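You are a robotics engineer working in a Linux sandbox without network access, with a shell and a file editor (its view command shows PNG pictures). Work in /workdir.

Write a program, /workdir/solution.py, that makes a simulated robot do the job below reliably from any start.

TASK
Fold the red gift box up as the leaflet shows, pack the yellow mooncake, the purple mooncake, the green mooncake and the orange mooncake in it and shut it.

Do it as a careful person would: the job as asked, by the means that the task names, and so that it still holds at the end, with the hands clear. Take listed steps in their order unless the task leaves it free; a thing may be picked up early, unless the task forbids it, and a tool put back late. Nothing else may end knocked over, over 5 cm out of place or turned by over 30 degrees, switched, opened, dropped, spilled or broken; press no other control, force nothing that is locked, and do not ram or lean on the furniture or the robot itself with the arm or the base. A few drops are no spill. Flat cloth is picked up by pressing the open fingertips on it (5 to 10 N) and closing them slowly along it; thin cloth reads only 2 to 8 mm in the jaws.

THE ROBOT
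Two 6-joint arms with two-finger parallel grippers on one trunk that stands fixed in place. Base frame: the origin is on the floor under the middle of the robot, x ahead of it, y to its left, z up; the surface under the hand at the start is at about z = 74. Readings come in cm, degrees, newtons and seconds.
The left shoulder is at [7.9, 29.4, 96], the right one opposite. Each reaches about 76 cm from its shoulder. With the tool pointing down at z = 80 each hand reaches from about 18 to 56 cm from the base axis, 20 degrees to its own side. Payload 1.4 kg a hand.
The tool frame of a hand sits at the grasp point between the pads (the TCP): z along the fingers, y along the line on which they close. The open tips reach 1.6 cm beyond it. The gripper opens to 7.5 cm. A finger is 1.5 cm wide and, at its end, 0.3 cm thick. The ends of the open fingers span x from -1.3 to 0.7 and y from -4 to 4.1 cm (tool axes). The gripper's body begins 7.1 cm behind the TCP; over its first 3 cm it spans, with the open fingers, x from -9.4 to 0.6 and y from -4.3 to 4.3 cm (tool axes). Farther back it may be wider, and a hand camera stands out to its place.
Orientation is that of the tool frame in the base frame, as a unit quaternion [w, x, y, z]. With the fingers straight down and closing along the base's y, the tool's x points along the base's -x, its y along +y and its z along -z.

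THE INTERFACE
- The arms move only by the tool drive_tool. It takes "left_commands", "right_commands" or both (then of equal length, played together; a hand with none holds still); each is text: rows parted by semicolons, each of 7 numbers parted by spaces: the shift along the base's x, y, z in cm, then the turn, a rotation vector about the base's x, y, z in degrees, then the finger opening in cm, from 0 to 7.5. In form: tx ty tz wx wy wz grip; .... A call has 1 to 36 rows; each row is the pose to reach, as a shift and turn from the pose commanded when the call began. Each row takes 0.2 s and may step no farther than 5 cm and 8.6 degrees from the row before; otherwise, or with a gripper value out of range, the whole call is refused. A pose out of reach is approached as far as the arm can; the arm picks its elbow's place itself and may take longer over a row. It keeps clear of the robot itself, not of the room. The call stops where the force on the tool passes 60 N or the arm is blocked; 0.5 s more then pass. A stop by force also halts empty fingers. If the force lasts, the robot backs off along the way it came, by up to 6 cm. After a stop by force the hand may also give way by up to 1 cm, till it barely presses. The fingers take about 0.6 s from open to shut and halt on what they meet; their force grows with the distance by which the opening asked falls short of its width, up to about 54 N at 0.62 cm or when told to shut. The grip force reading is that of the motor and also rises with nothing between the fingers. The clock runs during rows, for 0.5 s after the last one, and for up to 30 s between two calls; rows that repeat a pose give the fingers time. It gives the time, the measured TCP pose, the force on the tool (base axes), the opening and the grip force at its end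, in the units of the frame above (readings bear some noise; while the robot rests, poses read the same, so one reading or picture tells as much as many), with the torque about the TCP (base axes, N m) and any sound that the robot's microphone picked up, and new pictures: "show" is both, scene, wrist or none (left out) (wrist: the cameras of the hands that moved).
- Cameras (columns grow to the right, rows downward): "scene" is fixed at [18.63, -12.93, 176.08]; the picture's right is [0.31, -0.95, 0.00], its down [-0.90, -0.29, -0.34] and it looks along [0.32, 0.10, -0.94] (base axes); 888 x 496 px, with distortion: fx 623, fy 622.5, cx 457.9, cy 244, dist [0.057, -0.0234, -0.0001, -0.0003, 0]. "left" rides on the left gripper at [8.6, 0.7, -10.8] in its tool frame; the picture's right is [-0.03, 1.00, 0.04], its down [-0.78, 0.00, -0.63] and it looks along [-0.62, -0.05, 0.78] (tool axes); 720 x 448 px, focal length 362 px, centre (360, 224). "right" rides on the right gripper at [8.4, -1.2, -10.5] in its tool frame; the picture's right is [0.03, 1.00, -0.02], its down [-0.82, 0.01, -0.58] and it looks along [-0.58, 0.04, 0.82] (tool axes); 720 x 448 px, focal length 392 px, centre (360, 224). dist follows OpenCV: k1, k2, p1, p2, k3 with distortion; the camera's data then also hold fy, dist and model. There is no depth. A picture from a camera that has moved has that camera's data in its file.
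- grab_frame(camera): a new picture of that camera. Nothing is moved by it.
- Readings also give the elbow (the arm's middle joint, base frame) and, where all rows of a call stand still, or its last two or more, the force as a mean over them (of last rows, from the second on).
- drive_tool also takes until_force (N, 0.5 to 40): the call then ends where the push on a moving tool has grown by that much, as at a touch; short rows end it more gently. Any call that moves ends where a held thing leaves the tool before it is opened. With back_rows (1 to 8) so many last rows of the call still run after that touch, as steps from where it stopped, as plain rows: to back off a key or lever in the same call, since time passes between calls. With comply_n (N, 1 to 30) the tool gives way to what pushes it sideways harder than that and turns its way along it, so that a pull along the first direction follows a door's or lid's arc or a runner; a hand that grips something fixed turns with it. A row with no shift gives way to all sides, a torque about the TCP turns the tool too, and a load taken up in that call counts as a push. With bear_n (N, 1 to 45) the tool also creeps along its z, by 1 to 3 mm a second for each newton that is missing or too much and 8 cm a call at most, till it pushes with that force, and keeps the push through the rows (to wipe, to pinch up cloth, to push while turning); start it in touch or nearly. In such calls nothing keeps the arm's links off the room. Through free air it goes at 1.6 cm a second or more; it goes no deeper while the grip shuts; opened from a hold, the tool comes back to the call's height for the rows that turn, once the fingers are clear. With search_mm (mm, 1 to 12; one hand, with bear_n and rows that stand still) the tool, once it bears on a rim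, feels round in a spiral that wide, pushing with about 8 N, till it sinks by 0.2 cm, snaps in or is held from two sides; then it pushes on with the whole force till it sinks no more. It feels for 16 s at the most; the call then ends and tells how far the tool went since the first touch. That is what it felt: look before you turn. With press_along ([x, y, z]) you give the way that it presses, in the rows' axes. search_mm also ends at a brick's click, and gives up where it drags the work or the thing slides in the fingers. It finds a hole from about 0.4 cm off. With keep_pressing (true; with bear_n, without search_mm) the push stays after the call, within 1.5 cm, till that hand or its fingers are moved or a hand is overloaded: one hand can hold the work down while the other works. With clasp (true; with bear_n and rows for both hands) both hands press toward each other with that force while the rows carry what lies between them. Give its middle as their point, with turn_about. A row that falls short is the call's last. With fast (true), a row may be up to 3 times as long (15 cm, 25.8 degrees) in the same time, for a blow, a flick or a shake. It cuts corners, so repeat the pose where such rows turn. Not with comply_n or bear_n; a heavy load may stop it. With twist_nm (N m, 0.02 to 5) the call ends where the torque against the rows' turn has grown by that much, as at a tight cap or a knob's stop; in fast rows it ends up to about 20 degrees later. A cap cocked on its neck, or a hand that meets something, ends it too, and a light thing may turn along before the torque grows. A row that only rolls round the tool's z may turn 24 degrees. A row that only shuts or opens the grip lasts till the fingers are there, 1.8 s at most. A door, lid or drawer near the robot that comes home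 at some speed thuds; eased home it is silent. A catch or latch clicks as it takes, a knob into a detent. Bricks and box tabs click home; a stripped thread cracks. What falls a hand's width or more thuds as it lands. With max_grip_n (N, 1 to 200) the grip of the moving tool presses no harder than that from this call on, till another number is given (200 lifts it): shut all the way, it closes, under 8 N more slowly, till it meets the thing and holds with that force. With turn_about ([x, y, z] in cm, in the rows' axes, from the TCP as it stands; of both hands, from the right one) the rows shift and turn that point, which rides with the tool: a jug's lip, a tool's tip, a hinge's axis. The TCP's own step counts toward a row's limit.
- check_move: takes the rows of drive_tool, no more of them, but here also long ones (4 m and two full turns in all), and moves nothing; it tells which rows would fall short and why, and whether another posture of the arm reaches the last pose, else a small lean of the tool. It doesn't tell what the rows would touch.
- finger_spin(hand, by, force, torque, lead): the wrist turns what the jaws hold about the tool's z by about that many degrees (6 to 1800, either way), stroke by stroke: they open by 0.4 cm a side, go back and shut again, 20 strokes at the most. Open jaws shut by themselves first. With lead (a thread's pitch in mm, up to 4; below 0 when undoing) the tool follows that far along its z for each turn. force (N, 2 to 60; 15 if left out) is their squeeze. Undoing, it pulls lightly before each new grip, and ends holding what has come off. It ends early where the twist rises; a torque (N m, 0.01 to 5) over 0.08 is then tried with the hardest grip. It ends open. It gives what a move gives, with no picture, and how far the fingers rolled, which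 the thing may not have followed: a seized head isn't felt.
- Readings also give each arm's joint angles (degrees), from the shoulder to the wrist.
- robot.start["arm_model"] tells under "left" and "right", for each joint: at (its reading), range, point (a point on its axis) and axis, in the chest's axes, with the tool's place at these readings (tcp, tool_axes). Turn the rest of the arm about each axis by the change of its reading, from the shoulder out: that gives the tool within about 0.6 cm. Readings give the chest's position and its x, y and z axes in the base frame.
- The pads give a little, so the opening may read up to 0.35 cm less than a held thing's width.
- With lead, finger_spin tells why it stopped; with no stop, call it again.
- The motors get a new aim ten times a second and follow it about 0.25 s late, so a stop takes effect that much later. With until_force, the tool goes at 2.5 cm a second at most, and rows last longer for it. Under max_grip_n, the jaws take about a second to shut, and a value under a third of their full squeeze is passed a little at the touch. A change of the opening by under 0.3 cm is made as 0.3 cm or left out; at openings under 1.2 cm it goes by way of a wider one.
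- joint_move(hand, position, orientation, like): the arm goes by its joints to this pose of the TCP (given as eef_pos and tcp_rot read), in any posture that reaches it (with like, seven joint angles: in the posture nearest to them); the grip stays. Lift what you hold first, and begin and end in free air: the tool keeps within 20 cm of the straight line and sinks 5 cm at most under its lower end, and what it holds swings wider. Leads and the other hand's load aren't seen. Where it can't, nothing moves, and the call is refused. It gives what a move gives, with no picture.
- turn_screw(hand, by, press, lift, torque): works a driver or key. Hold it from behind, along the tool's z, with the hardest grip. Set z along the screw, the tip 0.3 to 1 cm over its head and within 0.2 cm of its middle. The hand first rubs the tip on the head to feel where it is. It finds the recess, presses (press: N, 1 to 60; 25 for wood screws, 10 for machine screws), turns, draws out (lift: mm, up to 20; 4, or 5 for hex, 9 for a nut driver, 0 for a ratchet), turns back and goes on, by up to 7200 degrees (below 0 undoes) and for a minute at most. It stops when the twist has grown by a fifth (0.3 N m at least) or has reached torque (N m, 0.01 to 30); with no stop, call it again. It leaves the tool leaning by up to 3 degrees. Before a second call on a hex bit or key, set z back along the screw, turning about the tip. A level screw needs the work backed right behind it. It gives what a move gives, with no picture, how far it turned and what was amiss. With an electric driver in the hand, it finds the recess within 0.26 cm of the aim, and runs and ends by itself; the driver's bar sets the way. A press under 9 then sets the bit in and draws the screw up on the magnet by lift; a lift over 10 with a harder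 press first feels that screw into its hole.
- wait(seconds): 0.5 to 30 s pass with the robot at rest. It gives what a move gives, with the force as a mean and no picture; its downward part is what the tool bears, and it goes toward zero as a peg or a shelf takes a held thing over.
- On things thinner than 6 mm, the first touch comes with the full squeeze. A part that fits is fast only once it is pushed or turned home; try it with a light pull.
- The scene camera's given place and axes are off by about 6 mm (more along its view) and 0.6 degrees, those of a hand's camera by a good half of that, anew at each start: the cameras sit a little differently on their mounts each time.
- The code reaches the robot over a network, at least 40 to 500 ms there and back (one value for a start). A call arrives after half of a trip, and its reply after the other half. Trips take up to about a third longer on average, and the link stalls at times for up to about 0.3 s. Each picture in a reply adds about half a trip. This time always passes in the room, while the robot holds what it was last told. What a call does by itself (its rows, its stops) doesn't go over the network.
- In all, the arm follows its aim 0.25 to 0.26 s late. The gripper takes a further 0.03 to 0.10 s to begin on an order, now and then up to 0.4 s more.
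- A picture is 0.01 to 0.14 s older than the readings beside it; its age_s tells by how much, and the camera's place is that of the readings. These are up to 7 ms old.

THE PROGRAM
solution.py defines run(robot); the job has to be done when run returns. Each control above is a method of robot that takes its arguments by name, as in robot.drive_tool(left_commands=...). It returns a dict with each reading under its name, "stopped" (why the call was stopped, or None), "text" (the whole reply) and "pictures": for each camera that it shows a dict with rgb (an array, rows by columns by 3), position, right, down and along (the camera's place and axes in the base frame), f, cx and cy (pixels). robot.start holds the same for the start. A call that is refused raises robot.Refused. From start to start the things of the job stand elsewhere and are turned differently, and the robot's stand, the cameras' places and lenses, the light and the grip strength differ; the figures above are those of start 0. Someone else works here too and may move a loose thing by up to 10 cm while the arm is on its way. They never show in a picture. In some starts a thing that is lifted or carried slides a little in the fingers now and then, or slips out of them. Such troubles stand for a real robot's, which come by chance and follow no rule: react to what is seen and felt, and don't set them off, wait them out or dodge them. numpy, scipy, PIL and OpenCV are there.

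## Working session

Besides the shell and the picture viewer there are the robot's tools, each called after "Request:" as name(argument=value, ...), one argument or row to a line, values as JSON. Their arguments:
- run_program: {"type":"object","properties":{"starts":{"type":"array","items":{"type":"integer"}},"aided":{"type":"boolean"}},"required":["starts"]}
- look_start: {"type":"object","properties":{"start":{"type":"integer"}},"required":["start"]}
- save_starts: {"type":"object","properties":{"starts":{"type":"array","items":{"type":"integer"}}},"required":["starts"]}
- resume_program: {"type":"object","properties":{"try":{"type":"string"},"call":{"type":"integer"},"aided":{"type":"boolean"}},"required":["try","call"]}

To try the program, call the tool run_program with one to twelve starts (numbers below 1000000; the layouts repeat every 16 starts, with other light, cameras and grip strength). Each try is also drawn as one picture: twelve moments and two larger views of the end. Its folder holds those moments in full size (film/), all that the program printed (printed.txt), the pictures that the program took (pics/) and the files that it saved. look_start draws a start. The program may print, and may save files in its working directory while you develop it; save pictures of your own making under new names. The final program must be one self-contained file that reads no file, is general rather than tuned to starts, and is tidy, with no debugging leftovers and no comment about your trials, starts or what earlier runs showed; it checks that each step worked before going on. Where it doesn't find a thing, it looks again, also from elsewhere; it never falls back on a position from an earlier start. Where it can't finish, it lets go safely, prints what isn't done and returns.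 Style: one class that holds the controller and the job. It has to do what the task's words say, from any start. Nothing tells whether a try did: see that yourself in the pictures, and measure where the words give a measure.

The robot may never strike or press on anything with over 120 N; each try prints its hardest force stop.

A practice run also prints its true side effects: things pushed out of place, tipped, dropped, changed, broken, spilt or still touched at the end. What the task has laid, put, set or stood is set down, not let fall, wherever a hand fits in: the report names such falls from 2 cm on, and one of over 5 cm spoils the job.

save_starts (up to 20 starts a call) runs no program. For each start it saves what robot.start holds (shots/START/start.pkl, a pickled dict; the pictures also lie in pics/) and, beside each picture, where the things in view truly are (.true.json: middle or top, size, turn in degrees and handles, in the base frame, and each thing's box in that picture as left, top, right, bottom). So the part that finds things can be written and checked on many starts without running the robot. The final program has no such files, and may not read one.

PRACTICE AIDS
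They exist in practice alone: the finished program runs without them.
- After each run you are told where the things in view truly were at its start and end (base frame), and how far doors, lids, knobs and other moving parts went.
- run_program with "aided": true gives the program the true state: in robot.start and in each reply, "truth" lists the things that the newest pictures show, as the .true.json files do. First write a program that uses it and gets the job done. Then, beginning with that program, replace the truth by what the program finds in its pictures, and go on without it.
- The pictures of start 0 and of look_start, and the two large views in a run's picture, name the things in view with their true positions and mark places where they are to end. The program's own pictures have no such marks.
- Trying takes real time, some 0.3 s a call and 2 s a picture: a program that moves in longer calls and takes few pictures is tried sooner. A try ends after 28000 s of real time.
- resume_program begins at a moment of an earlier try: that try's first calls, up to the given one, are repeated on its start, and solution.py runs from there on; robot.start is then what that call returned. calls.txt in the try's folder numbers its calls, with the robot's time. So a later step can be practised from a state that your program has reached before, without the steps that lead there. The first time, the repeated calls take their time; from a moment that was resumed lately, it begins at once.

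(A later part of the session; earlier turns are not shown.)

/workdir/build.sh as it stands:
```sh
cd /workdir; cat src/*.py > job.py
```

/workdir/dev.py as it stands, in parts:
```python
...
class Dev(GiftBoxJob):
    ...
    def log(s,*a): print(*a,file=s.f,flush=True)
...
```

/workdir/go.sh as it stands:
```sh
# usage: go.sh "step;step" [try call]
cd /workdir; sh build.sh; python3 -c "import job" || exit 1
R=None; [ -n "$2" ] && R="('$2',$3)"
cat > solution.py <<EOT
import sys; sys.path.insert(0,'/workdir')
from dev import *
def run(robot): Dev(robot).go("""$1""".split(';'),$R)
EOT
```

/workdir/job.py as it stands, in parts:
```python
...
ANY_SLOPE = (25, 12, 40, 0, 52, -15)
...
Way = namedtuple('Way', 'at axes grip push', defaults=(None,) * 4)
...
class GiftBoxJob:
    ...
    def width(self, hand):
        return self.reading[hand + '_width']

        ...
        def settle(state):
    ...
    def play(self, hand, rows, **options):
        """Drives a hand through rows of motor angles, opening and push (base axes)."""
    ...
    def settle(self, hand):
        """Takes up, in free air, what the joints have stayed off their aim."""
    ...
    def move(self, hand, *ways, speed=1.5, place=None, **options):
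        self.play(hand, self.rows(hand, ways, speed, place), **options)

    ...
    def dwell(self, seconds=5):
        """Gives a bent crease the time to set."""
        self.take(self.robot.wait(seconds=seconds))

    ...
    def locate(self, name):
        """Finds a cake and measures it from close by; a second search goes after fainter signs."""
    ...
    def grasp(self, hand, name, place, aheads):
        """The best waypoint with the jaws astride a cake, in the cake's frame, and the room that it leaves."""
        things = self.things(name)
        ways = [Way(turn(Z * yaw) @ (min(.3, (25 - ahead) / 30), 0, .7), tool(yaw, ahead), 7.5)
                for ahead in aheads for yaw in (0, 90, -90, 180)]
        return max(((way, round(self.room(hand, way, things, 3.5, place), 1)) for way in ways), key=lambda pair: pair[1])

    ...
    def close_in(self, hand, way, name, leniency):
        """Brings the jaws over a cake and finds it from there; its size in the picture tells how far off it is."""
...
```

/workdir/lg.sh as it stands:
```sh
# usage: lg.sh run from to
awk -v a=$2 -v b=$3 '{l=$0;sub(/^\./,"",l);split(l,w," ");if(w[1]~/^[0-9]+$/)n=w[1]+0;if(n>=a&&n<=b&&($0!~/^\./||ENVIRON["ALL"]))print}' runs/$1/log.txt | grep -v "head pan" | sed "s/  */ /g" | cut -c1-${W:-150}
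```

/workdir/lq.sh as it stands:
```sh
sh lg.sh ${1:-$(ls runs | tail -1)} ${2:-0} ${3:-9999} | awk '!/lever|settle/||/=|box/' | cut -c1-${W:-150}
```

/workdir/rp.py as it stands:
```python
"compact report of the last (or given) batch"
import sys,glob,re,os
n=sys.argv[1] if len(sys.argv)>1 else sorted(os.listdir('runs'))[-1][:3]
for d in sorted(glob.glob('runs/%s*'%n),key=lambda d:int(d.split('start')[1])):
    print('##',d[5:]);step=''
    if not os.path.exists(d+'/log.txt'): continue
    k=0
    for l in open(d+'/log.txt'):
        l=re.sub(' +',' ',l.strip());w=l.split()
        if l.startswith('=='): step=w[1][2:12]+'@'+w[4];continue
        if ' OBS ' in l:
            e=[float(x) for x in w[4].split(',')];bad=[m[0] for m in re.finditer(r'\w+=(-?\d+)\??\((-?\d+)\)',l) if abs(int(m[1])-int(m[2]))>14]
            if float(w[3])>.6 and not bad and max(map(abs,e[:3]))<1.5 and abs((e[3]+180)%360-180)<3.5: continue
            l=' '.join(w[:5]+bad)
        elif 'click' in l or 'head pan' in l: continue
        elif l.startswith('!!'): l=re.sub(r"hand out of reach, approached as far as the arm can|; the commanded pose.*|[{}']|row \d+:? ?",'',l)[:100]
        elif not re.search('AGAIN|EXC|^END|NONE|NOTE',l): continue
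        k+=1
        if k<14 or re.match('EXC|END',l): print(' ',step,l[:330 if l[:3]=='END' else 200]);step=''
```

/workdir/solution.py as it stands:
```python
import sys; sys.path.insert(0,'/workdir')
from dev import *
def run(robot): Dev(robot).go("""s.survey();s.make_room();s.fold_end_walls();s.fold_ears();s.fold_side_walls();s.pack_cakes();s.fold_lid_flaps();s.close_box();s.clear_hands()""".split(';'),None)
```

```bash
cd /workdir && python3 rp.py | grep -v "MEAS.*NONE\|stops so far\|held thing left" | cut -c1-260 | head -120
```

```text
## 141_start8
  survey()@0 5 OBS l 0.58 -0.2,0.1,0.3,-0.9
   !! right : "(the arm cant take that pose from this posture; short by 0.0 cm and 5.0 degrees)"
  fold_end_w@185 !! stopped: stopped in (right hand): the arm was blocked
   NOTE 263 the right hand was stopped: stopped in row 5 (right hand): the arm was blocked; the comman
  fold_side_@529 EXC Unfinished('I could not lock the left wall') [('fold_side_walls', 1989), ('until', 92), ('until', 1878)]
   END 727 t1454 box(38.5 -14.3 73.8 -6 t0) yel(5.8 -71.3 74.9 88 t0) gre(15.2 -78.5 74.9 7 t0) ora(4.3 -59.7 74.9 1 t0) lfe=89 rlw=6 lwt=28 bw=87 liw=76 low=52 rbe=90 fw=87 lbe=90 row=90 rwt=80 riw=100 pur(23.3 -68.0 74.9 -157 t0) rfe=90
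## 141_start24
  survey()@0 3 OBS l 0.48 0.3,-0.2,-0.1,-1.2
   24 OBS s 0.58 -0.2,-0.5,0.3,-1.0
   NOTE 120 the orange mooncake cannot be picked up
   NOTE refind 124
   132 OBS ls 0.58 -0.4,-0.2,0.3,-1.0
   -- move the orange mooncake aside 132 AGAIN1
   !! right : "(the arm cant take that pose from this posture; short by 0.0 cm and 5.0 degrees)"
  fold_side_@528 560 OBS rs 0.29 3.2,-1.5,-2.4,-0.4 bw=72?(48)
   NOTE refind 560
   563 OBS rs 0.36 3.3,0.6,-2.4,-2.2 bw=72?(48)
   563 OBS rs 0.34 -4.9,-2.2,-2.4,13.1 bw=72?(48)
   EXC Unfinished('I could not lock the right wall') [('fold_side_walls', 1989), ('until', 92), ('until', 1878)]
   END 591 t1213 box(42.7 5.4 78.4 2 t46) yel(27.5 -67.1 74.9 119 t0) pur(14.1 -71.3 74.9 -171 t0) gre(18.0 -62.6 74.9 19 t0) ora(4.3 -59.7 74.9 1 t0) lfe=83 liw=27 rlw=25 fw=79 rbe=86 bw=46 lbe=85 row=44 riw=25 rfe=86
## 141_start80
  make_room(@24 !! heard: crack
   !! heard: crack
   NOTE 158 the yellow mooncake cannot be picked up
   NOTE refind 162
   -- move the yellow mooncake aside 170 AGAIN1
   NOTE 248 the yellow mooncake cannot be picked up
   NOTE refind 252
   -- move the yellow mooncake aside 260 AGAIN2
   EXC Unfinished('I could not move the yellow mooncake aside') [('make_room', 1949), ('until', 92), ('until', 1878)]
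   END 489 t839 box(40.5 4.3 74.2 5 t0) yel(46.1 31.4 75.2 -72 t0) pur(47.9 -34.4 75.2 -96 t0) gre(50.7 41.9 75.2 158 t0) ora(30.7 -20.9 75.2 83 t0)
## 141_start83
  clear_hand@872 END 877 t1436 box(46.3 -0.9 75.0 2 t0) yel[3.4 3.5 1.5] pur[3.4 -3.6 1.5] gre[-2.2 3.3 1.5] ora[-2.1 -3.4 1.5] rfe=90 lfe=90 fw=89 lwt=92 liw=88 low=90 row=90 rwt=94 riw=86 lbe=90 bw=91 llw=94 lid=91 rbe=90 rlw=93 tf=88
## 141_start84
  fold_lid_f@709 770 OBS ls 0.88 0.0,0.2,0.2,0.6 llw=121?(101)
   811 OBS rs 0.86 0.1,0.1,0.2,0.9 rlw=122?(100)
   817 OBS rs 0.92 0.1,0.1,0.1,0.8 rlw=122?(100)
  close_box(@818 821 OBS rs 0.83 0.2,0.3,0.2,0.8 rlw=120?(100)
   830 OBS rs 0.83 -0.1,0.2,0.2,0.9 rlw=115?(100)
  clear_hand@885 END 889 t1454 box(44.2 1.7 73.3 0 t0) yel[3.6 3.5 1.3] pur[-1.7 -3.3 1.3] gre[3.6 -3.4 1.3] ora[-1.7 3.5 1.3] lwt=94 liw=86 low=90 lfe=90 lbe=90 rfe=90 rwt=91 row=90 riw=89 fw=90 bw=91 llw=100 lid=92 rbe=90 rlw=100 tf=88
## 141_start85
  clear_hand@866 END 870 t1586 box(46.6 -0.1 75.0 2 t0) yel[3.5 3.6 1.3] pur[-2.6 -3.5 1.3] gre[3.2 -3.7 1.3] ora[-2.3 3.5 1.3] low=90 lfe=90 lwt=87 liw=93 rbe=90 rwt=94 lbe=90 row=90 riw=85 fw=89 bw=91 llw=96 rfe=90 rlw=99 lid=91 tf=88
## 141_start89
  clear_hand@910 END 914 t1685 box(46.3 -0.2 73.5 0 t0) yel[-2.1 3.6 1.3] pur[3.4 -3.5 1.3] gre[3.5 3.6 1.3] ora[-2.1 -3.4 1.3] low=90 lwt=88 liw=91 lfe=90 lbe=90 fw=89 bw=91 llw=98 lid=92 row=90 rfe=90 riw=86 rwt=94 rbe=90 rlw=98 tf=88
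## 141_start90
   501 OBS rs 0.81 -0.1,0.7,0.1,0.1 llw=26?(2)
  clear_hand@905 END 909 t1519 box(45.4 -0.1 74.6 0 t0) yel[-1.7 -3.3 1.3] pur[3.5 -3.4 1.3] gre[3.5 3.4 1.3] ora[-1.7 3.3 1.3] rfe=90 fw=89 row=90 rwt=92 lfe=90 riw=87 low=90 rbe=90 bw=91 lwt=84 liw=95 lbe=90 llw=98 lid=91 rlw=97 tf=88
## 141_start91
  pack_cakes@546 -- pack the purple mooncake 693 AGAIN1
  fold_lid_f@742 842 OBS rs 0.77 0.4,0.0,-0.1,-0.1 rlw=114?(99)
  clear_hand@911 END 915 t1590 box(44.8 1.5 74.9 0 t0) yel[-1.8 3.4 1.3] pur[-1.8 -3.4 1.3] gre[3.5 3.8 1.3] ora[3.5 -2.5 1.3] liw=86 lwt=94 lfe=90 low=90 lbe=90 rfe=90 riw=90 rwt=90 row=90 fw=90 bw=91 llw=97 lid=91 rbe=90 rlw=98 tf=88
## 141_start92
  fold_side_@446 489 OBS ls 0.82 -0.4,-0.2,0.1,-0.7 rlw=26?(3)
   516 OBS ls 0.89 -0.6,0.2,-0.1,-0.3 rlw=26?(10)
   529 OBS ls 0.90 -0.5,0.1,0.1,-1.0 rlw=26?(10)
  fold_lid_f@729 776 OBS ls 0.88 -0.1,-0.1,0.1,-0.1 llw=118?(99)
   818 OBS rs 0.88 -0.3,0.1,0.1,0.1 rlw=117?(98)
  clear_hand@888 END 892 t1465 box(47.0 -0.1 73.5 0 t0) yel[3.6 -3.6 1.4] pur[-1.8 -3.4 1.4] gre[-1.7 3.3 1.4] ora[3.6 3.4 1.4] row=90 lfe=90 rfe=90 rwt=94 riw=86 fw=89 rbe=90 low=90 lwt=90 liw=89 lbe=90 bw=91 llw=99 rlw=98 lid=91 tf=88
## 141_start93
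  fold_side_@426 478 OBS ls 0.85 0.6,-0.1,-0.2,0.7 rlw=26?(1)
  pack_cakes@545 !! heard: crack
   !! heard: crack
   NOTE 693 the yellow mooncake cannot be picked up
   NOTE refind 697
   702 OBS lrs 0.19 -6.0,8.3,-0.2,-41.8
   -- pack the yellow mooncake 705 AGAIN1
   EXC Unfinished('I could not pack the yellow mooncake') [('pack_cakes', 2031), ('until', 92), ('until', 1878)]
   END 1273 t2101 box(45.3 -2.3 75.1 -1 t0) yel[3.6 -3.5 1.4] pur[3.5 3.3 1.4] gre(38.0 -39.5 76.2 -17 t0) ora(24.0 61.7 76.2 42 t0) rfe=90 lwt=92 liw=87 low=90 row=90 rwt=92 lbe=90 lfe=90 fw=89 riw=88 bw=89 rbe=90 rlw=8
## 141_start95
  fold_lid_f@697 746 OBS ls 0.82 -0.0,0.1,0.2,0.7 llw=113?(98)
   752 OBS ls 0.85 -0.2,0.2,0.2,0.0 llw=113?(98)
   792 OBS rs 0.79 -0.0,0.5,0.2,0.5 rlw=123?(100)
  clear_hand@863 END 867 t1615 box(46.8 0.6 74.7 3 t0) yel[-2.5 3.5 1.4] pur[-2.5 -3.6 1.4] gre[3.2 -3.6 1.4] ora[3.3 3.7 1.4] riw=86 low=90 lwt=85 rwt=94 liw=94 row=90 lfe=90 lbe=90 rbe=90 rfe=90 fw=89 bw=91 llw=98 lid=92 rlw=99 tf=88
```

```bash
cd /workdir && W=140 sh lq.sh 141_start80 24 110 | grep -v "travel" | head -60; grep -n -B7 "crack" runs/141_start93/log.txt | cut -c1-140 | head -30
```

```text
 24 OBS s 0.98 0.2,-0.4,-0.2,-0.4 0.0s
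== s.make_room() from call 24 t 43.9
 27 MEAS pur d0.6 0.65 err 0.7,-0.7 y-0 sz0.1 h290
 32 MEAS gre d0.7 0.65 err 0.4,0.3 y-1 sz0.0 h97
 35 MEAS yel d0.4 0.69 err 0.5,-0.1 y0 sz0.0 h35
 38 MEAS ora d0.6 0.73 err 0.4,-0.2 y0 sz-0.0 h19
-- move the green mooncake aside 38 
-- move the purple mooncake aside 38 
 40 MEAS pur d1.0 0.65 err 0.7,-0.7 y0 sz0.1 h286
 46 MEAS pur d0.9 0.70 err 0.9,-0.7 y0 sz0.2 h290
 47 pick r 17.3,32.0,3.8 e -0.0,0.1,-0.1 w7.5 g0.1 
 52 pick r 17.6,32.0,1.5 e 0.3,0.2,0.2 w7.5 g0.0 arm:0.4 
 53 squeeze r 17.7,31.9,1.4 e 0.3,0.1,0.2 w5.1 arm:-1.1 pur(59.5 -26.7 75.2 -62 t0)
 54 squeeze r 17.7,31.9,1.4 e 0.3,0.1,0.2 w5.1 arm:-1.1 
 55 pick r 17.4,32.0,5.2 e 0.1,0.1,-0.1 w5.1 g5.5 arm:-0.4 pur(59.2 -26.7 78.8 -62 t1)
 61 put r 5.5,39.5,1.5 e -0.1,0.0,0.1 w5.1 table:0.3 pur(47.5 -34.3 75.2 -96 t0)
 62 put r 5.8,39.6,0.9 e 0.3,0.1,0.3 w4.8 table:-0.4 pur(47.8 -34.4 75.2 -96 t0)
 !! {'heard': 'crack'}
 63 put r 5.8,39.7,0.9 e 0.3,0.1,0.3 w5.8 table:-0.4 
 64 put r 5.9,39.6,6.4 e 0.4,0.1,0.5 w5.8 table:0.4 
 65 put r 5.7,39.6,6.3 e 0.2,0.0,0.5 w7.5 
 67 MEAS pur d0.4 0.59 err 0.4,-1.0 y-0 sz-0.4 h288
-- move the yellow mooncake aside 67 
 69 MEAS yel d0.5 0.69 err 0.4,0.1 y0 sz-0.0 h35
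 73 MEAS yel d0.4 0.69 err 0.2,0.0 y0 sz0.0 h32
 74 pick l 7.5,26.7,3.1 e -0.2,0.0,-0.4 w7.5 g0.1 
 78 pick l 7.8,26.7,0.9 e 0.1,0.0,0.0 w7.5 g0.1 arm:0.4 
 !! {'heard': 'crack'}
 79 squeeze l 7.8,26.7,0.8 e 0.1,-0.0,-0.1 w4.4 arm:-1.4 
 80 squeeze l 7.8,26.7,0.8 e 0.1,-0.0,-0.1 w3.9 arm:-1.4 
 81 pick l 7.8,26.7,5.1 e 0.1,-0.0,0.2 w3.9 g5.0 arm:-0.8 yel(48.2 31.4 79.4 -49 t0)
 82 pick l 7.8,26.7,5.2 e 0.0,-0.0,0.3 w7.5 g0.0 yel(48.2 31.5 75.2 -50 t0)
 84 MEAS yel d0.4 0.54 err 0.9,-0.5 y-1 sz0.1 h34
 89 MEAS yel d1.1 0.54 err 0.7,-0.5 y-1 sz0.1 h33
 90 pick l 7.9,26.4,3.5 e -0.2,0.1,-0.1 w7.5 g0.0 
 95 pick l 8.3,26.2,1.1 e 0.2,-0.0,0.1 w7.5 g0.1 arm:0.3 
 96 squeeze l 8.4,26.3,0.9 e 0.3,0.1,-0.1 w3.9 arm:-1.3 yel(48.6 31.0 75.2 -50 t0)
 97 squeeze l 8.4,26.3,0.9 e 0.3,0.1,-0.1 w3.9 arm:-1.3 
 98 pick l 8.3,26.3,5.3 e 0.2,0.1,0.3 w3.9 g5.3 arm:-0.7 yel(48.5 31.0 79.5 -50 t0)
 99 pick l 8.2,26.3,5.2 e 0.0,0.1,0.2 w7.5 g0.2 yel(48.3 31.0 75.2 -50 t0)
 101 MEAS yel d0.8 0.54 err 1.0,-0.6 y-1 sz0.1 h33
 107 MEAS yel d1.1 0.55 err -0.1,0.4 y1 sz-0.3 h33
585- 607 settle r 1.8,3.7,9.1 e 0.1,0.1,0.1 w5.0   yel(46.6 -5.9 84.3 -2 t0)
586- 608 put r 1.8,3.7,1.6 e 0.1,0.1,-0.0 w5.0  table:0.3 yel[2.4 -3.7 1.8]
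587- 609 put r 3.4,3.5,1.4 e -0.1,-0.1,-0.1 w5.0  table:0.2 box(44.8 -2.3 75.1 -1 t0) yel[3.5 -3.4 1.6]
588- 610 settle r 3.5,3.4,1.6 e -0.0,-0.2,0.1 w5.0  table:0.2 
589- 611 settle r 3.5,3.4,1.6 e -0.0,-0.2,0.1 w5.0  table:0.2 
590- 612 settle r 3.7,3.6,1.6 e 0.1,-0.0,0.1 w5.0  table:0.2 
591- 613 settle r 3.5,3.8,1.4 e -0.1,0.1,-0.1 w5.0  table:0.2 
592:   !! {'heard': 'crack'}
--
602- 623 settle l -9.1,59.4,6.3 e 0.2,0.1,-0.1 w7.5   
603- 624 settle l -9.5,59.2,6.2 e -0.1,-0.0,-0.2 w7.5   
604- 625 settle l -9.5,59.2,6.3 e -0.2,-0.1,-0.1 w7.5   
605- 626 settle l -9.6,59.1,6.3 e -0.3,-0.1,-0.1 w7.5   
606- 627 MEAS ora d1.3 0.71 err -0.0,1.2 y1 sz0.1 h24
607- 628 pick l -8.5,59.8,3.5 e 0.0,-0.0,0.1 w7.5 g0.0   
608- 629 pick l -8.4,59.9,1.1 e 0.1,0.1,0.2 w7.5 g0.1  arm:0.4 
609:   !! {'heard': 'crack'}
```

```bash
cd /workdir && W=120 sh lq.sh 141_start93 596 634 | grep -v "travel" | head -34; for d in runs/141_* runs/140_* runs/137_*; do echo -n "${d#runs/} "; awk '/ pick /&&/ g[0-9]/{for(i=1;i<=NF;i++)if($i~/^w[0-9]/&&$i!="w7.5")printf "%s%s/%s ",$3,$i,$(i+1)}' $d/log.txt | cut -c1-130; echo; done; grep -n "CAKE_GRIP" src/*.py | head -3
```

```text
 596 squeeze r 3.8,33.0,0.9 e -0.0,-0.0,0.2 w5.0 arm:-1.2 yel(47.7 -34.9 76.2 -6 t0)
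 597 squeeze r 3.8,33.0,0.9 e -0.0,-0.0,0.2 w5.0 arm:-1.2 
 598 pick r 3.8,33.0,4.8 e -0.0,0.0,0.0 w5.0 g7.0 arm:-0.7 yel(47.7 -34.9 80.0 -6 t1)
 601 OBS ls 0.86 0.6,0.0,-0.2,0.8 fw=88 bw=87 lfe=90 lbe=90 low=89 lwt=87(92) liw=93(87) rfe=90 rbe=90 rlw=10 row=88 rwt
 608 put r 1.8,3.7,1.6 e 0.1,0.1,-0.0 w5.0 table:0.3 yel[2.4 -3.7 1.8]
 609 put r 3.4,3.5,1.4 e -0.1,-0.1,-0.1 w5.0 table:0.2 box(44.8 -2.3 75.1 -1 t0) yel[3.5 -3.4 1.6]
 !! {'heard': 'crack'}
 614 put r 4.0,3.6,1.2 e 0.5,-0.0,0.3 w4.4 table:-0.5 box(45.3 -2.3 75.1 -1 t0)
 615 put r 4.1,3.5,1.3 e 0.6,-0.1,0.4 w5.3 table:-0.5 
 616 put r 2.6,3.7,10.8 e 0.9,0.1,0.9 w5.3 table:0.4 
 617 put r 2.5,3.8,10.8 e 0.7,0.2,0.8 w7.5 
-- pack the yellow mooncake 619 
 621 MEAS ora d1.1 0.70 err -0.1,1.3 y1 sz0.1 h24
 627 MEAS ora d1.3 0.71 err -0.0,1.2 y1 sz0.1 h24
 628 pick l -8.5,59.8,3.5 e 0.0,-0.0,0.1 w7.5 g0.0 
 629 pick l -8.4,59.9,1.1 e 0.1,0.1,0.2 w7.5 g0.1 arm:0.4 
 !! {'heard': 'crack'}
 630 squeeze l -8.5,59.8,0.9 e 0.1,0.0,0.0 w4.8 arm:-1.3 
 631 squeeze l -8.4,59.9,0.9 e 0.1,0.1,0.1 w4.3 arm:-1.3 
 632 pick l -8.7,59.6,4.7 e -0.1,-0.2,-0.1 w4.3 g5.3 arm:-0.8 ora(38.3 56.9 80.0 39 t1)
 633 pick l -8.7,59.6,5.0 e -0.1,-0.2,0.2 w7.5 g0.1 ora(38.1 56.7 76.2 39 t0)
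141_start24 rw5.1/g6.6 rw5.2/g3.2 rw5.1/g5.8 

141_start8 rw5.2/g2.0 rw5.2/g2.0 rw5.2/g1.7 

141_start80 rw5.1/g5.5 lw3.9/g5.0 lw3.9/g5.3 lw7.4/g0.2 lw3.7/g0.0 lw3.9/g2.9 lw7.4/g0.0 lw7.4/g0.1 lw7.4/g0.1 lw3.9/g5.5 lw3.9/g4.4 lw3.9/g4.

141_start83 rw5.5/g6.0 lw5.5/g5.7 rw5.5/g5.6 lw5.5/g5.4 rw5.5/g5.9 lw5.5/g5.6 rw5.5/g5.7 

141_start84 lw5.2/g5.7 rw5.2/g5.5 rw5.3/g1.8 lw5.2/g5.9 lw5.2/g6.0 rw5.2/g6.6 lw5.2/g6.1 rw5.2/g5.8 

141_start85 lw5.8/g3.9 rw5.8/g4.2 lw5.7/g6.4 lw5.8/g6.1 rw5.7/g5.7 lw5.7/g5.8 rw5.7/g6.0 

141_start89 lw0.0/g41.8 lw5.5/g3.2 rw5.5/g4.0 lw5.4/g5.2 lw5.5/g4.6 rw5.4/g6.5 lw5.5/g5.7 lw5.5/g3.4 

141_start90 rw5.2/g4.5 rw5.2/g6.3 lw5.2/g5.2 lw5.2/g6.1 lw5.2/g6.3 rw5.2/g6.4 lw5.2/g6.2 rw5.2/g6.5 

141_start91 rw5.3/g1.4 lw5.3/g5.0 rw5.3/g6.0 lw5.3/g2.2 rw5.5/g5.0 lw5.3/g5.9 rw5.0/g0.1 rw5.3/g1.7 

141_start92 rw5.2/g4.4 rw5.2/g5.3 lw5.2/g5.1 lw5.2/g7.3 lw5.3/g1.6 rw5.2/g5.3 lw5.2/g5.4 rw5.2/g6.8 

141_start93 rw5.2/g6.2 lw5.3/g1.7 rw5.3/g2.0 lw5.2/g6.0 rw5.0/g7.0 lw4.3/g5.3 lw4.0/g5.1 lw4.0/g5.6 lw4.0/g3.1 lw4.0/g2.5 lw1.7/g0.0 lw4.0/g2.

141_start95 rw5.8/g2.6 lw5.7/g6.2 lw5.8/g2.4 lw5.7/g6.0 rw5.8/g2.8 lw5.8/g1.9 rw5.8/g2.5 

140_start65 rw5.4/g0.0 rw5.3/g0.1 rw5.0/g0.1 lw5.3/g6.6 lw5.3/g4.2 rw5.3/g5.1 lw5.3/g6.4 rw5.3/g6.6 

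140_start8 rw5.2/g2.0 rw5.2/g0.1 rw5.2/g2.1 rw5.2/g2.2 

137_start65 rw3.8/g0.1 rw5.5/g0.1 rw5.0/g0.1 rw4.7/g0.0 rw4.7/g0.2 rw5.3/g6.3 lw5.3/g6.4 lw5.3/g3.0 rw5.3/g6.0 lw5.3/g6.9 lw5.3/g6.2 rw5.3/g6.

137_start66 lw5.6/g5.8 rw5.6/g5.3 rw5.6/g5.5 lw5.6/g3.1 lw5.6/g5.7 lw5.6/g6.2 rw7.4/g0.2 rw5.7/g1.3 rw5.6/g5.2 rw5.6/g2.8 rw5.6/g6.1 lw5.6/g5.

137_start67 rw5.5/g5.3 lw5.5/g5.3 rw5.5/g4.6 lw5.5/g5.1 rw5.5/g5.5 lw5.5/g5.9 rw5.5/g5.5 

137_start70 rw5.3/g5.2 lw5.3/g3.9 lw5.3/g5.6 rw5.3/g1.9 lw5.3/g4.8 rw5.3/g1.9 lw5.3/g1.2 rw5.3/g5.8 

137_start71 lw5.7/g7.2 lw5.8/g5.6 lw5.8/g5.7 rw5.8/g5.5 lw5.8/g6.1 rw5.8/g4.3 lw5.8/g6.4 lw5.8/g5.5 

137_start78 lw5.7/g2.8 lw5.5/g4.4 rw5.7/g2.5 rw5.7/g4.3 lw5.6/g1.7 rw5.7/g1.3 lw5.7/g5.6 rw5.7/g6.2 

src/a_head.py:23:CAKE_GRIP = 2       # N; well under what dents a cake, as the jaws pass it at the touch
src/e_cake.py:156:            self.squeeze(hand, CAKE_GRIP)
src/e_cake.py:157:            self.squeeze(hand, CAKE_GRIP)
```

```bash
cd /workdir && ls runs/141_start80/at0*.pkl | tr '\n' ' ' | sed 's/runs.141_start80.//g'; cat > x2.py <<'E'
from job import *
def rd(s,h): return '%.2f/%.1f'%(s.reading[h+'_width'],s.reading[h+'_gripper_force'])
def seq(s,h,tag,grip,force,n=6,rows=1,wait=False):
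    o=[];t=s.reading['t']
    for i in range(n):
        if wait and i: s.dwell(.5)
        else: s.play(h,[(s.aim[h],grip,s.push[h])]*rows,**({'max_grip_n':force} if force and not i else {}))
        o.append('%.1fs:%s'%(s.reading['t']-t,rd(s,h)))
    s.log('GRIP',tag,grip,force,*o)
def air(s,h='left'):
    for force,grip,wait in ((1,0,0),(2,0,0),(2,0,1),(4,0,1),(1,4,1),(2,4,1),(1,7.1,1)):
        seq(s,h,'air'+'w'*wait,grip,force,5,wait=wait)
        seq(s,h,'open',7.5,None,3,wait=True)
def down(s,name='yellow',h='left'):
    way,room=s.grasp(h,name,s.locate(name),ANY_SLOPE);place=s.close_in(h,way,name,0)
    s.move(h,way._replace(at=way.at+2.6*Z),place=place,speed=1);s.settle(h);s.move(h,way,place=place,speed=.7)
    return way,place
def one(s,h='left'):
    air(s);way,place=down(s)
    for g in (6,5.6,5.25,4.9): seq(s,h,'cake',g,1,4,wait=True)
    s.move(h,Way(way.at+1*Z),place=place,speed=.7);s.log('GRIP up',rd(s,h))
    seq(s,h,'hold',4.9,None,4)
    s.move(h,Way(way.at),place=place,speed=.7);s.log('GRIP down',rd(s,h))
    seq(s,h,'open',6.5,None,2,wait=True)
    seq(s,h,'cake',0,1,8,wait=True)
    seq(s,h,'again',0,None,5)
    seq(s,h,'again',0,1,5,wait=True)
E
sh go.sh "__import__('x2').one(s)" 141_start80 67
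```

```text
at000.pkl at003.pkl at005.pkl at007.pkl at009.pkl at014.pkl at016.pkl at018.pkl at020.pkl at024.pkl at038.pkl at067.pkl 
```

Request:
resume_program(
  try="141_start80",
  call=67,
  aided=true,
)

```text
start 80: the program ran to its end; ended at 290 s after 113 calls; force stops 0; side effects: moon lotus broken; moon red bean broken; moon lotus is still touched; picture: runs/142_start80/film.png
truly, at the start (base frame, cm): red gift box middle [41.1, 4.8, 74.2], turned -88.0 degrees; yellow mooncake middle [48.2, 31.4, 75.2], turned -49.0 degrees; red gift box inside top [41.5, 4.8, 74.3], turned -88.0 degrees; purple mooncake middle [59.1, -26.0, 75.2], turned -62.0 degrees; green mooncake middle [50.7, 41.9, 75.2], turned 158.0 degrees; orange mooncake middle [30.7, -20.9, 75.2], turned 83.0 degrees; red gift box right front ear middle [32.0, -7.8, 74.2], turned to -0.0 degrees (shut 90.0, open 0.0); red gift box right outer wall middle [41.5, -8.2, 74.2], turned to 0.0 degrees (shut 90.0, open 0.0); red gift box right wall top middle [41.6, -11.7, 74.2], turned to 0.0 degrees (shut 90.0, open 0.0); red gift box right inner wall middle [41.7, -15.1, 74.2], turned to 0.0 degrees (shut 90.0, open 0.0); red gift box front wall middle [31.6, 4.5, 74.2], turned to 0.0 degrees (shut 90.0, open 0.0); red gift box left front ear middle [31.3, 16.9, 74.2], turned to -0.0 degrees (shut 90.0, open 0.0); red gift box left wall top middle [40.6, 21.3, 74.2], turned to 0.0 degrees (shut 90.0, open 0.0); red gift box left inner wall middle [40.5, 24.7, 74.2], turned to 0.0 degrees (shut 90.0, open 0.0); red gift box left outer wall middle [40.7, 17.8, 74.2], turned to 0.0 degrees (shut 90.0, open 0.0); red gift box right back ear middle [50.9, -7.3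, 74.2], turned to 0.0 degrees (shut 90.0, open 0.0)
truly, at the end (base frame, cm): red gift box middle [41.1, 4.8, 74.2], turned -88.0 degrees; yellow mooncake middle [48.0, 31.8, 75.2], turned -49.0 degrees; red gift box inside top [41.5, 4.8, 74.3], turned -88.0 degrees; purple mooncake middle [47.9, -34.4, 75.2], turned -96.0 degrees; green mooncake middle [50.7, 41.9, 75.2], turned 158.0 degrees; orange mooncake middle [30.7, -20.9, 75.2], turned 83.0 degrees; red gift box left inner wall middle [40.5, 24.7, 74.2], turned to 0.0 degrees (shut 90.0, open 0.0); red gift box left wall top middle [40.6, 21.3, 74.2], turned to 0.0 degrees (shut 90.0, open 0.0); red gift box left back ear middle [50.1, 17.4, 74.2], turned to 0.0 degrees (shut 90.0, open 0.0); red gift box left outer wall middle [40.7, 17.8, 74.2], turned to 0.0 degrees (shut 90.0, open 0.0); red gift box left lid wing middle [59.8, 16.4, 74.2], turned to 0.0 degrees (shut 90.0, open 0.0); red gift box right inner wall middle [41.7, -15.1, 74.2], turned to 0.0 degrees (shut 90.0, open 0.0); red gift box left front ear middle [31.3, 16.9, 74.2], turned to -0.0 degrees (shut 90.0, open 0.0); red gift box right wall top middle [41.6, -11.7, 74.2], turned to 0.0 degrees (shut 90.0, open 0.0); red gift box back wall middle [50.6, 5.1, 74.2], turned to -0.0 degrees (shut 90.0, open 0.0); red gift box right outer wall middle [41.5, -8.2, 74.2], turned to 0.0 degrees (shut 90.0, open 0.0)
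truly, parts that move: red gift box right front ear turns from 90 (shut) to 0 (open) degrees: -0 at the start, -0 to -0 on the way, -0 at the end; red gift box right outer wall turns from 90 (shut) to 0 (open) degrees: 0 at the start, 0 to 0 on the way, 0 at the end; red gift box right wall top turns from 90 (shut) to 0 (open) degrees: 0 at the start, 0 to 0 on the way, 0 at the end; red gift box right inner wall turns from 90 (shut) to 0 (open) degrees: 0 at the start, 0 to 0 on the way, 0 at the end; red gift box front wall turns from 90 (shut) to 0 (open) degrees: 0 at the start, 0 to 0 on the way, 0 at the end; red gift box left front ear turns from 90 (shut) to 0 (open) degrees: -0 at the start, -0 to -0 on the way, -0 at the end; red gift box left wall top turns from 90 (shut) to 0 (open) degrees: 0 at the start, 0 to 0 on the way, 0 at the end; red gift box left inner wall turns from 90 (shut) to 0 (open) degrees: 0 at the start, 0 to 0 on the way, 0 at the end
```

```bash
cd /workdir && grep "GRIP\|crack\|EXC\|yel(" runs/$(ls runs | tail -1)/log.txt | cut -c1-170 | head -50
```

```text
GRIP air 0 1 5.7s:0.03/0.0 6.9s:0.03/0.0 8.0s:0.03/0.0 9.2s:0.03/0.0 10.3s:0.03/0.0
GRIP open 7.5 None 1.5s:7.50/0.0 2.9s:7.50/0.1 4.4s:7.50/0.0
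GRIP air 0 2 5.5s:0.00/0.1 6.7s:0.00/0.0 7.8s:0.00/0.1 8.9s:0.00/0.0 10.1s:0.00/0.1
GRIP open 7.5 None 1.6s:7.47/0.1 3.0s:7.47/0.1 4.4s:7.47/0.1
GRIP airw 0 2 5.9s:0.00/14.6 7.3s:0.00/14.8 8.7s:0.00/14.4 10.2s:0.00/14.3 11.6s:0.00/14.4
GRIP open 7.5 None 1.5s:7.50/0.1 3.0s:7.50/0.1 4.4s:7.50/0.0
GRIP airw 0 4 5.7s:0.00/0.1 7.1s:0.00/0.0 8.6s:0.00/0.1 10.0s:0.00/0.1 11.4s:0.00/0.0
GRIP open 7.5 None 1.6s:7.50/0.1 3.0s:7.50/0.0 4.4s:7.50/0.0
GRIP airw 4 1 3.1s:3.91/0.1 4.5s:3.91/0.0 6.0s:3.91/0.1 7.4s:3.91/0.1 8.8s:3.91/0.0
GRIP open 7.5 None 1.4s:7.50/0.1 2.8s:7.50/0.1 4.2s:7.50/0.0
GRIP airw 4 2 3.4s:3.91/0.1 4.8s:3.91/0.0 6.2s:3.91/0.1 7.6s:3.91/0.1 9.1s:3.91/0.0
GRIP open 7.5 None 1.3s:7.50/0.0 2.7s:7.50/0.0 4.1s:7.50/0.1
GRIP airw 7.1 1 1.7s:7.19/0.0 3.1s:6.91/0.0 4.5s:7.19/0.0 5.9s:6.91/0.1 7.4s:7.19/0.1
GRIP open 7.5 None 1.4s:7.50/0.1 2.8s:7.50/0.0 4.2s:7.50/0.1
GRIP cake 6 1 2.0s:5.89/0.0 3.4s:5.89/0.0 4.8s:5.89/0.0 6.3s:5.89/0.0
GRIP cake 5.6 1 1.1s:5.49/0.1 2.5s:5.49/0.1 3.9s:5.49/0.0 5.3s:5.49/0.0
   !! {'heard': 'crack'}
 147 seq l 7.8,27.0,0.8 e 0.0,0.0,0.0 w5.3  arm:-0.9 yel(48.0 31.7 75.2 -49 t0)
GRIP cake 5.25 1 1.7s:5.27/0.0 3.1s:5.27/0.1 4.5s:5.27/0.1 6.0s:5.27/0.1
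GRIP cake 4.9 1 1.6s:4.87/0.1 3.1s:4.87/0.0 4.5s:4.87/0.0 5.9s:4.87/0.0
GRIP up 4.87/0.2
GRIP hold 4.9 None 1.1s:4.87/0.1 2.2s:4.87/0.4 3.4s:4.87/0.1 4.5s:4.87/0.1
GRIP down 4.87/0.2
GRIP open 6.5 None 1.4s:6.45/0.1 2.8s:6.45/0.1
GRIP cake 0 1 2.4s:4.59/1.8 3.8s:4.59/1.4 5.2s:4.59/1.7 6.6s:4.59/1.3 8.1s:4.59/1.5 9.5s:4.59/1.3 11.0s:4.59/2.0 12.3s:4.59/1.2
GRIP again 0 None 1.2s:4.59/1.0 2.3s:4.59/1.6 3.4s:4.59/1.9 4.6s:4.59/1.3 5.7s:4.59/1.4
GRIP again 0 1 1.1s:4.59/1.1 2.5s:4.59/1.1 4.0s:4.59/1.9 5.3s:4.59/1.5 6.8s:4.59/1.7
END 180 t289 box(41.1 4.8 74.2 2 t0) yel(48.0 31.8 75.2 -49 t0) pur(47.9 -34.4 75.2 -96 t0) gre(50.7 41.9 75.2 158 t0) ora(30.7 -20.9 75.2 83 t0)
```

```bash
cd /workdir && cat >> x2.py <<'E'
def jog(s,h,way,place,tag):
    o=[]
    for d in ((0,0,2),(0,0,4),(0,3,4),(0,0,4),(0,0,1),(0,0,0)):
        s.move(h,Way(way.at+d),place=place,speed=.7);o.append(rd(s,h))
    s.log('GRIP jog',tag,*o)
def two(s,h='left'):
    way,place=down(s)
    # position control, fresh cake
    s.play(h,[(s.aim[h],6.2,s.push[h])]*2,max_grip_n=200);o=[]
    for w in np.arange(5.45,4.8,-.025):
        s.play(h,[(s.aim[h],g,s.push[h]) for g in (w+.4,w+.4,w,w)]);o.append('%.3f:%s'%(w,rd(s,h)))
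        if s.reading[h+'_gripper_force']>2: break
    s.log('GRIP pos',*o[:9]);s.log('GRIP pos',*o[9:]);jog(s,h,way,place,'pos')
    seq(s,h,'switch',0,1,3,wait=True);jog(s,h,way,place,'switch1')
    seq(s,h,'switch',0,2,3,wait=True);jog(s,h,way,place,'switch2')
    seq(s,h,'crush',0,12,3,wait=True)
    for f in (1,1.5,2,3,1,2):
        seq(s,h,'open',5,None,1);seq(s,h,'rigid',0,f,4,wait=True);jog(s,h,way,place,f)
    s.move(h,Way(grip=7.5));s.move(h,Way(way.at+5*Z),place=place)
    way,place=down(s,'green')
    seq(s,h,'fresh',0,1,3,wait=True);jog(s,h,way,place,'fresh')
    s.move(h,Way(grip=7.5))
E
sh go.sh "__import__('x2').two(s)" 141_start80 67
```

```text
(no output)
```

Request:
resume_program(
  try="141_start80",
  call=67,
  aided=true,
)

```text
start 80: the program ran to its end; ended at 348 s after 141 calls; force stops 0; side effects: moon lotus broken; moon red bean broken; picture: runs/143_start80/film.png
truly, at the start (base frame, cm): red gift box middle [41.1, 4.8, 74.2], turned -88.0 degrees; yellow mooncake middle [48.2, 31.4, 75.2], turned -49.0 degrees; red gift box inside top [41.5, 4.8, 74.3], turned -88.0 degrees; purple mooncake middle [59.1, -26.0, 75.2], turned -62.0 degrees; green mooncake middle [50.7, 41.9, 75.2], turned 158.0 degrees; orange mooncake middle [30.7, -20.9, 75.2], turned 83.0 degrees; red gift box right front ear middle [32.0, -7.8, 74.2], turned to -0.0 degrees (shut 90.0, open 0.0); red gift box right outer wall middle [41.5, -8.2, 74.2], turned to 0.0 degrees (shut 90.0, open 0.0); red gift box right wall top middle [41.6, -11.7, 74.2], turned to 0.0 degrees (shut 90.0, open 0.0); red gift box right inner wall middle [41.7, -15.1, 74.2], turned to 0.0 degrees (shut 90.0, open 0.0); red gift box front wall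 middle [31.6, 4.5, 74.2], turned to 0.0 degrees (shut 90.0, open 0.0); red gift box left front ear middle [31.3, 16.9, 74.2], turned to -0.0 degrees (shut 90.0, open 0.0); red gift box left wall top middle [40.6, 21.3, 74.2], turned to 0.0 degrees (shut 90.0, open 0.0); red gift box left inner wall middle [40.5, 24.7, 74.2], turned to 0.0 degrees (shut 90.0, open 0.0); red gift box left outer wall middle [40.7, 17.8, 74.2], turned to 0.0 degrees (shut 90.0, open 0.0); red gift box right back ear middle [50.9, -7.3, 74.2], turned to 0.0 degrees (shut 90.0, open 0.0)
truly, at the end (base frame, cm): red gift box middle [41.1, 4.8, 74.2], turned -88.0 degrees; yellow mooncake middle [47.9, 31.5, 75.2], turned -48.0 degrees; red gift box inside top [41.5, 4.8, 74.3], turned -88.0 degrees; purple mooncake middle [47.9, -34.4, 75.2], turned -96.0 degrees; green mooncake middle [50.7, 42.0, 75.2], turned 158.0 degrees; orange mooncake middle [30.7, -20.9, 75.2], turned 83.0 degrees; red gift box left inner wall middle [40.5, 24.7, 74.2], turned to 0.0 degrees (shut 90.0, open 0.0); red gift box right inner wall middle [41.7, -15.1, 74.2], turned to 0.0 degrees (shut 90.0, open 0.0); red gift box left wall top middle [40.6, 21.3, 74.2], turned to 0.0 degrees (shut 90.0, open 0.0); red gift box left back ear middle [50.1, 17.4, 74.2], turned to 0.0 degrees (shut 90.0, open 0.0); red gift box right wall top middle [41.6, -11.7, 74.2], turned to 0.0 degrees (shut 90.0, open 0.0); red gift box left outer wall middle [40.7, 17.8, 74.2], turned to 0.0 degrees (shut 90.0, open 0.0); red gift box left lid wing middle [59.8, 16.4, 74.2], turned to 0.0 degrees (shut 90.0, open 0.0); red gift box right outer wall middle [41.5, -8.2, 74.2], turned to 0.0 degrees (shut 90.0, open 0.0); red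 gift box right front ear middle [32.0, -7.8, 74.2], turned to -0.0 degrees (shut 90.0, open 0.0); red gift box right back ear middle [50.9, -7.3, 74.2], turned to 0.0 degrees (shut 90.0, open 0.0)
truly, parts that move: red gift box right front ear turns from 90 (shut) to 0 (open) degrees: -0 at the start, -0 to -0 on the way, -0 at the end; red gift box right outer wall turns from 90 (shut) to 0 (open) degrees: 0 at the start, 0 to 0 on the way, 0 at the end; red gift box right wall top turns from 90 (shut) to 0 (open) degrees: 0 at the start, 0 to 0 on the way, 0 at the end; red gift box right inner wall turns from 90 (shut) to 0 (open) degrees: 0 at the start, 0 to 0 on the way, 0 at the end; red gift box front wall turns from 90 (shut) to 0 (open) degrees: 0 at the start, 0 to 0 on the way, 0 at the end; red gift box left front ear turns from 90 (shut) to 0 (open) degrees: -0 at the start, -0 to -0 on the way, -0 at the end; red gift box left wall top turns from 90 (shut) to 0 (open) degrees: 0 at the start, 0 to 0 on the way, 0 at the end; red gift box left inner wall turns from 90 (shut) to 0 (open) degrees: 0 at the start, 0 to 0 on the way, 0 at the end
```

```bash
cd /workdir && grep "GRIP\|crack\|EXC" runs/$(ls runs | tail -1)/log.txt | grep -v open | cut -c1-190 | head -50
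```

```text
GRIP pos 5.450:5.49/0.1 5.425:5.39/0.1 5.400:5.39/0.1 5.375:5.39/0.0 5.350:5.30/0.8 5.325:5.30/0.1 5.300:5.33/0.2 5.275:5.33/0.0 5.250:5.24/2.0
GRIP pos 5.225:5.12/6.6
GRIP jog pos 5.12/6.4 5.12/6.4 5.12/6.7 5.12/6.0 5.12/6.6 5.12/6.6
   !! {'heard': 'crack'}
GRIP switch 0 1 1.6s:4.80/19.2 3.1s:4.80/4.4 4.5s:4.80/4.4
GRIP jog switch1 4.80/4.1 4.80/4.1 4.80/4.4 4.80/4.1 4.80/4.5 4.80/3.8
GRIP switch 0 2 1.1s:4.80/3.6 2.5s:4.80/4.4 4.0s:4.80/4.3
GRIP jog switch2 4.80/4.6 4.80/4.1 4.80/3.8 4.80/4.2 4.80/3.9 4.80/4.2
GRIP crush 0 12 1.6s:4.74/8.1 3.1s:4.74/8.0 4.5s:4.74/7.6
GRIP rigid 0 1 1.1s:4.62/18.1 2.6s:4.03/18.1 4.0s:3.88/5.3 5.4s:3.88/4.8
GRIP jog 1 3.88/5.3 3.88/5.5 3.88/5.8 3.88/5.9 3.88/4.8 3.88/5.4
GRIP rigid 0 1.5 1.9s:3.88/5.0 3.3s:3.88/4.5 4.8s:3.88/5.8 6.2s:3.88/6.2
GRIP jog 1.5 3.88/5.8 3.88/5.4 3.88/5.1 3.88/5.0 3.88/5.0 3.88/5.4
GRIP rigid 0 2 2.5s:3.63/17.1 3.9s:3.66/4.0 5.4s:3.66/4.2 6.8s:3.66/4.4
GRIP jog 2 3.66/4.6 3.66/4.6 3.66/4.2 3.66/4.6 3.66/4.0 3.66/4.6
GRIP rigid 0 3 2.0s:3.72/2.6 3.4s:3.72/2.2 4.8s:3.72/2.1 6.2s:3.72/2.0
GRIP jog 3 3.72/2.5 3.72/2.8 3.72/2.3 3.72/2.3 3.72/2.3 3.72/2.7
GRIP rigid 0 1 1.9s:3.72/1.2 3.3s:3.72/0.6 4.7s:3.72/1.1 6.1s:3.72/1.2
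GRIP jog 1 3.72/1.1 3.75/1.8 3.75/1.9 3.75/1.5 3.75/1.7 3.75/1.8
GRIP rigid 0 2 2.6s:3.56/5.6 4.0s:3.56/6.2 5.5s:3.56/5.6 6.9s:3.56/5.9
GRIP jog 2 3.56/6.0 3.56/5.8 3.56/5.7 3.56/5.0 3.56/5.9 3.56/5.9
GRIP fresh 0 1 2.5s:5.27/1.1 4.0s:5.27/0.9 5.4s:5.27/0.9
GRIP jog fresh 5.27/1.1 5.30/2.0 5.30/1.9 5.30/2.3 5.30/1.9 5.30/2.3
```

```bash
cd /workdir && cat >> x2.py <<'E'
def three(s,h='left'):
    s.play(h,[(s.aim[h],6.2,s.push[h])]*2,max_grip_n=200)
    for d,a,b in ((.4,2,2),(.32,2,2),(.7,2,2),(.7,1,1),(1,2,2),(1,4,4)):
        o=[]
        for w in np.arange(5.45,5.1,-.025):
            s.play(h,[(s.aim[h],g,s.push[h]) for g in [w+d]*a+[w]*b]);o.append('%d'%round(100*(s.width(h)-w)))
        s.log('GRIP',d,a,b,*o)
    for d in (.4,.7):
        o=[]
        for w in np.arange(5.45,5.2,-.025):
            s.play(h,[(s.aim[h],w+d,s.push[h])]*2);e=s.width(h)-w-d
            s.play(h,[(s.aim[h],w,s.push[h])]*2);o.append('%d/%d'%(round(100*e),round(100*(s.width(h)-w))))
        s.log('GRIP sep',d,*o)
    s.log('GRIP',s.reading['text'][:700].replace('\n',' | '))
E
sh go.sh "__import__('x2').three(s)"
```

```text
(no output)
```

Request:
run_program(
  starts=[80],
  aided=true,
)

```text
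start 80: the program ran to its end; ended at 0 s after 0 calls; force stops 0; side effects: none; picture: runs/144_start80/film.png
truly, at the start (base frame, cm): red gift box middle [41.1, 4.8, 74.2], turned -88.0 degrees; yellow mooncake middle [48.2, 31.4, 75.2], turned -49.0 degrees; red gift box inside top [41.5, 4.8, 74.3], turned -88.0 degrees; purple mooncake middle [59.1, -26.0, 75.2], turned -62.0 degrees; green mooncake middle [50.7, 41.9, 75.2], turned 158.0 degrees; orange mooncake middle [30.7, -20.9, 75.2], turned 83.0 degrees; red gift box right front ear middle [32.0, -7.8, 74.2], turned to -0.0 degrees (shut 90.0, open 0.0); red gift box right outer wall middle [41.5, -8.2, 74.2], turned to 0.0 degrees (shut 90.0, open 0.0); red gift box right wall top middle [41.6, -11.7, 74.2], turned to 0.0 degrees (shut 90.0, open 0.0); red gift box right inner wall middle [41.7, -15.1, 74.2], turned to 0.0 degrees (shut 90.0, open 0.0); red gift box front wall middle [31.6, 4.5, 74.2], turned to 0.0 degrees (shut 90.0, open 0.0); red gift box left front ear middle [31.3, 16.9, 74.2], turned to -0.0 degrees (shut 90.0, open 0.0); red gift box left wall top middle [40.6, 21.3, 74.2], turned to 0.0 degrees (shut 90.0, open 0.0); red gift box left inner wall middle [40.5, 24.7, 74.2], turned to 0.0 degrees (shut 90.0, open 0.0); red gift box left outer wall middle [40.7, 17.8, 74.2], turned to 0.0 degrees (shut 90.0, open 0.0); red gift box right back ear middle [50.9, -7.3, 74.2], turned to 0.0 degrees (shut 90.0, open 0.0)
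truly, at the end (base frame, cm): red gift box middle [41.1, 4.8, 74.2], turned -88.0 degrees; yellow mooncake middle [48.2, 31.4, 75.2], turned -49.0 degrees; red gift box inside top [41.5, 4.8, 74.3], turned -88.0 degrees; purple mooncake middle [59.1, -26.0, 75.2], turned -62.0 degrees; green mooncake middle [50.7, 41.9, 75.2], turned 158.0 degrees; orange mooncake middle [30.7, -20.9, 75.2], turned 83.0 degrees; red gift box right front ear middle [32.0, -7.8, 74.2], turned to -0.0 degrees (shut 90.0, open 0.0); red gift box right outer wall middle [41.5, -8.2, 74.2], turned to 0.0 degrees (shut 90.0, open 0.0); red gift box right wall top middle [41.6, -11.7, 74.2], turned to 0.0 degrees (shut 90.0, open 0.0); red gift box right inner wall middle [41.7, -15.1, 74.2], turned to 0.0 degrees (shut 90.0, open 0.0); red gift box front wall middle [31.6, 4.5, 74.2], turned to 0.0 degrees (shut 90.0, open 0.0); red gift box left front ear middle [31.3, 16.9, 74.2], turned to -0.0 degrees (shut 90.0, open 0.0); red gift box left wall top middle [40.6, 21.3, 74.2], turned to 0.0 degrees (shut 90.0, open 0.0); red gift box left inner wall middle [40.5, 24.7, 74.2], turned to 0.0 degrees (shut 90.0, open 0.0); red gift box left outer wall middle [40.7, 17.8, 74.2], turned to 0.0 degrees (shut 90.0, open 0.0); red gift box right back ear middle [50.9, -7.3, 74.2], turned to 0.0 degrees (shut 90.0, open 0.0)
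truly, parts that move: red gift box right front ear turns from 90 (shut) to 0 (open) degrees: -0 at the start, -0 to -0 on the way, -0 at the end; red gift box right outer wall turns from 90 (shut) to 0 (open) degrees: 0 at the start, 0 to 0 on the way, 0 at the end; red gift box right wall top turns from 90 (shut) to 0 (open) degrees: 0 at the start, 0 to 0 on the way, 0 at the end; red gift box right inner wall turns from 90 (shut) to 0 (open) degrees: 0 at the start, 0 to 0 on the way, 0 at the end; red gift box front wall turns from 90 (shut) to 0 (open) degrees: 0 at the start, 0 to 0 on the way, 0 at the end; red gift box left front ear turns from 90 (shut) to 0 (open) degrees: -0 at the start, -0 to -0 on the way, -0 at the end; red gift box left wall top turns from 90 (shut) to 0 (open) degrees: 0 at the start, 0 to 0 on the way, 0 at the end; red gift box left inner wall turns from 90 (shut) to 0 (open) degrees: 0 at the start, 0 to 0 on the way, 0 at the end
```

```bash
cd /workdir && grep "GRIP\|crack\|EXC\|!!" runs/$(ls runs | tail -1)/log.txt | cut -c1-400 | head -20
```

```text
EXC TypeError("'NoneType' object is not subscriptable") [('three', 51), ('play', 42), ('clearance', 770)]
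```

```bash
cd /workdir && sh go.sh "__import__('x2').three(s)" 141_start80 67
```

```text
(no output)
```

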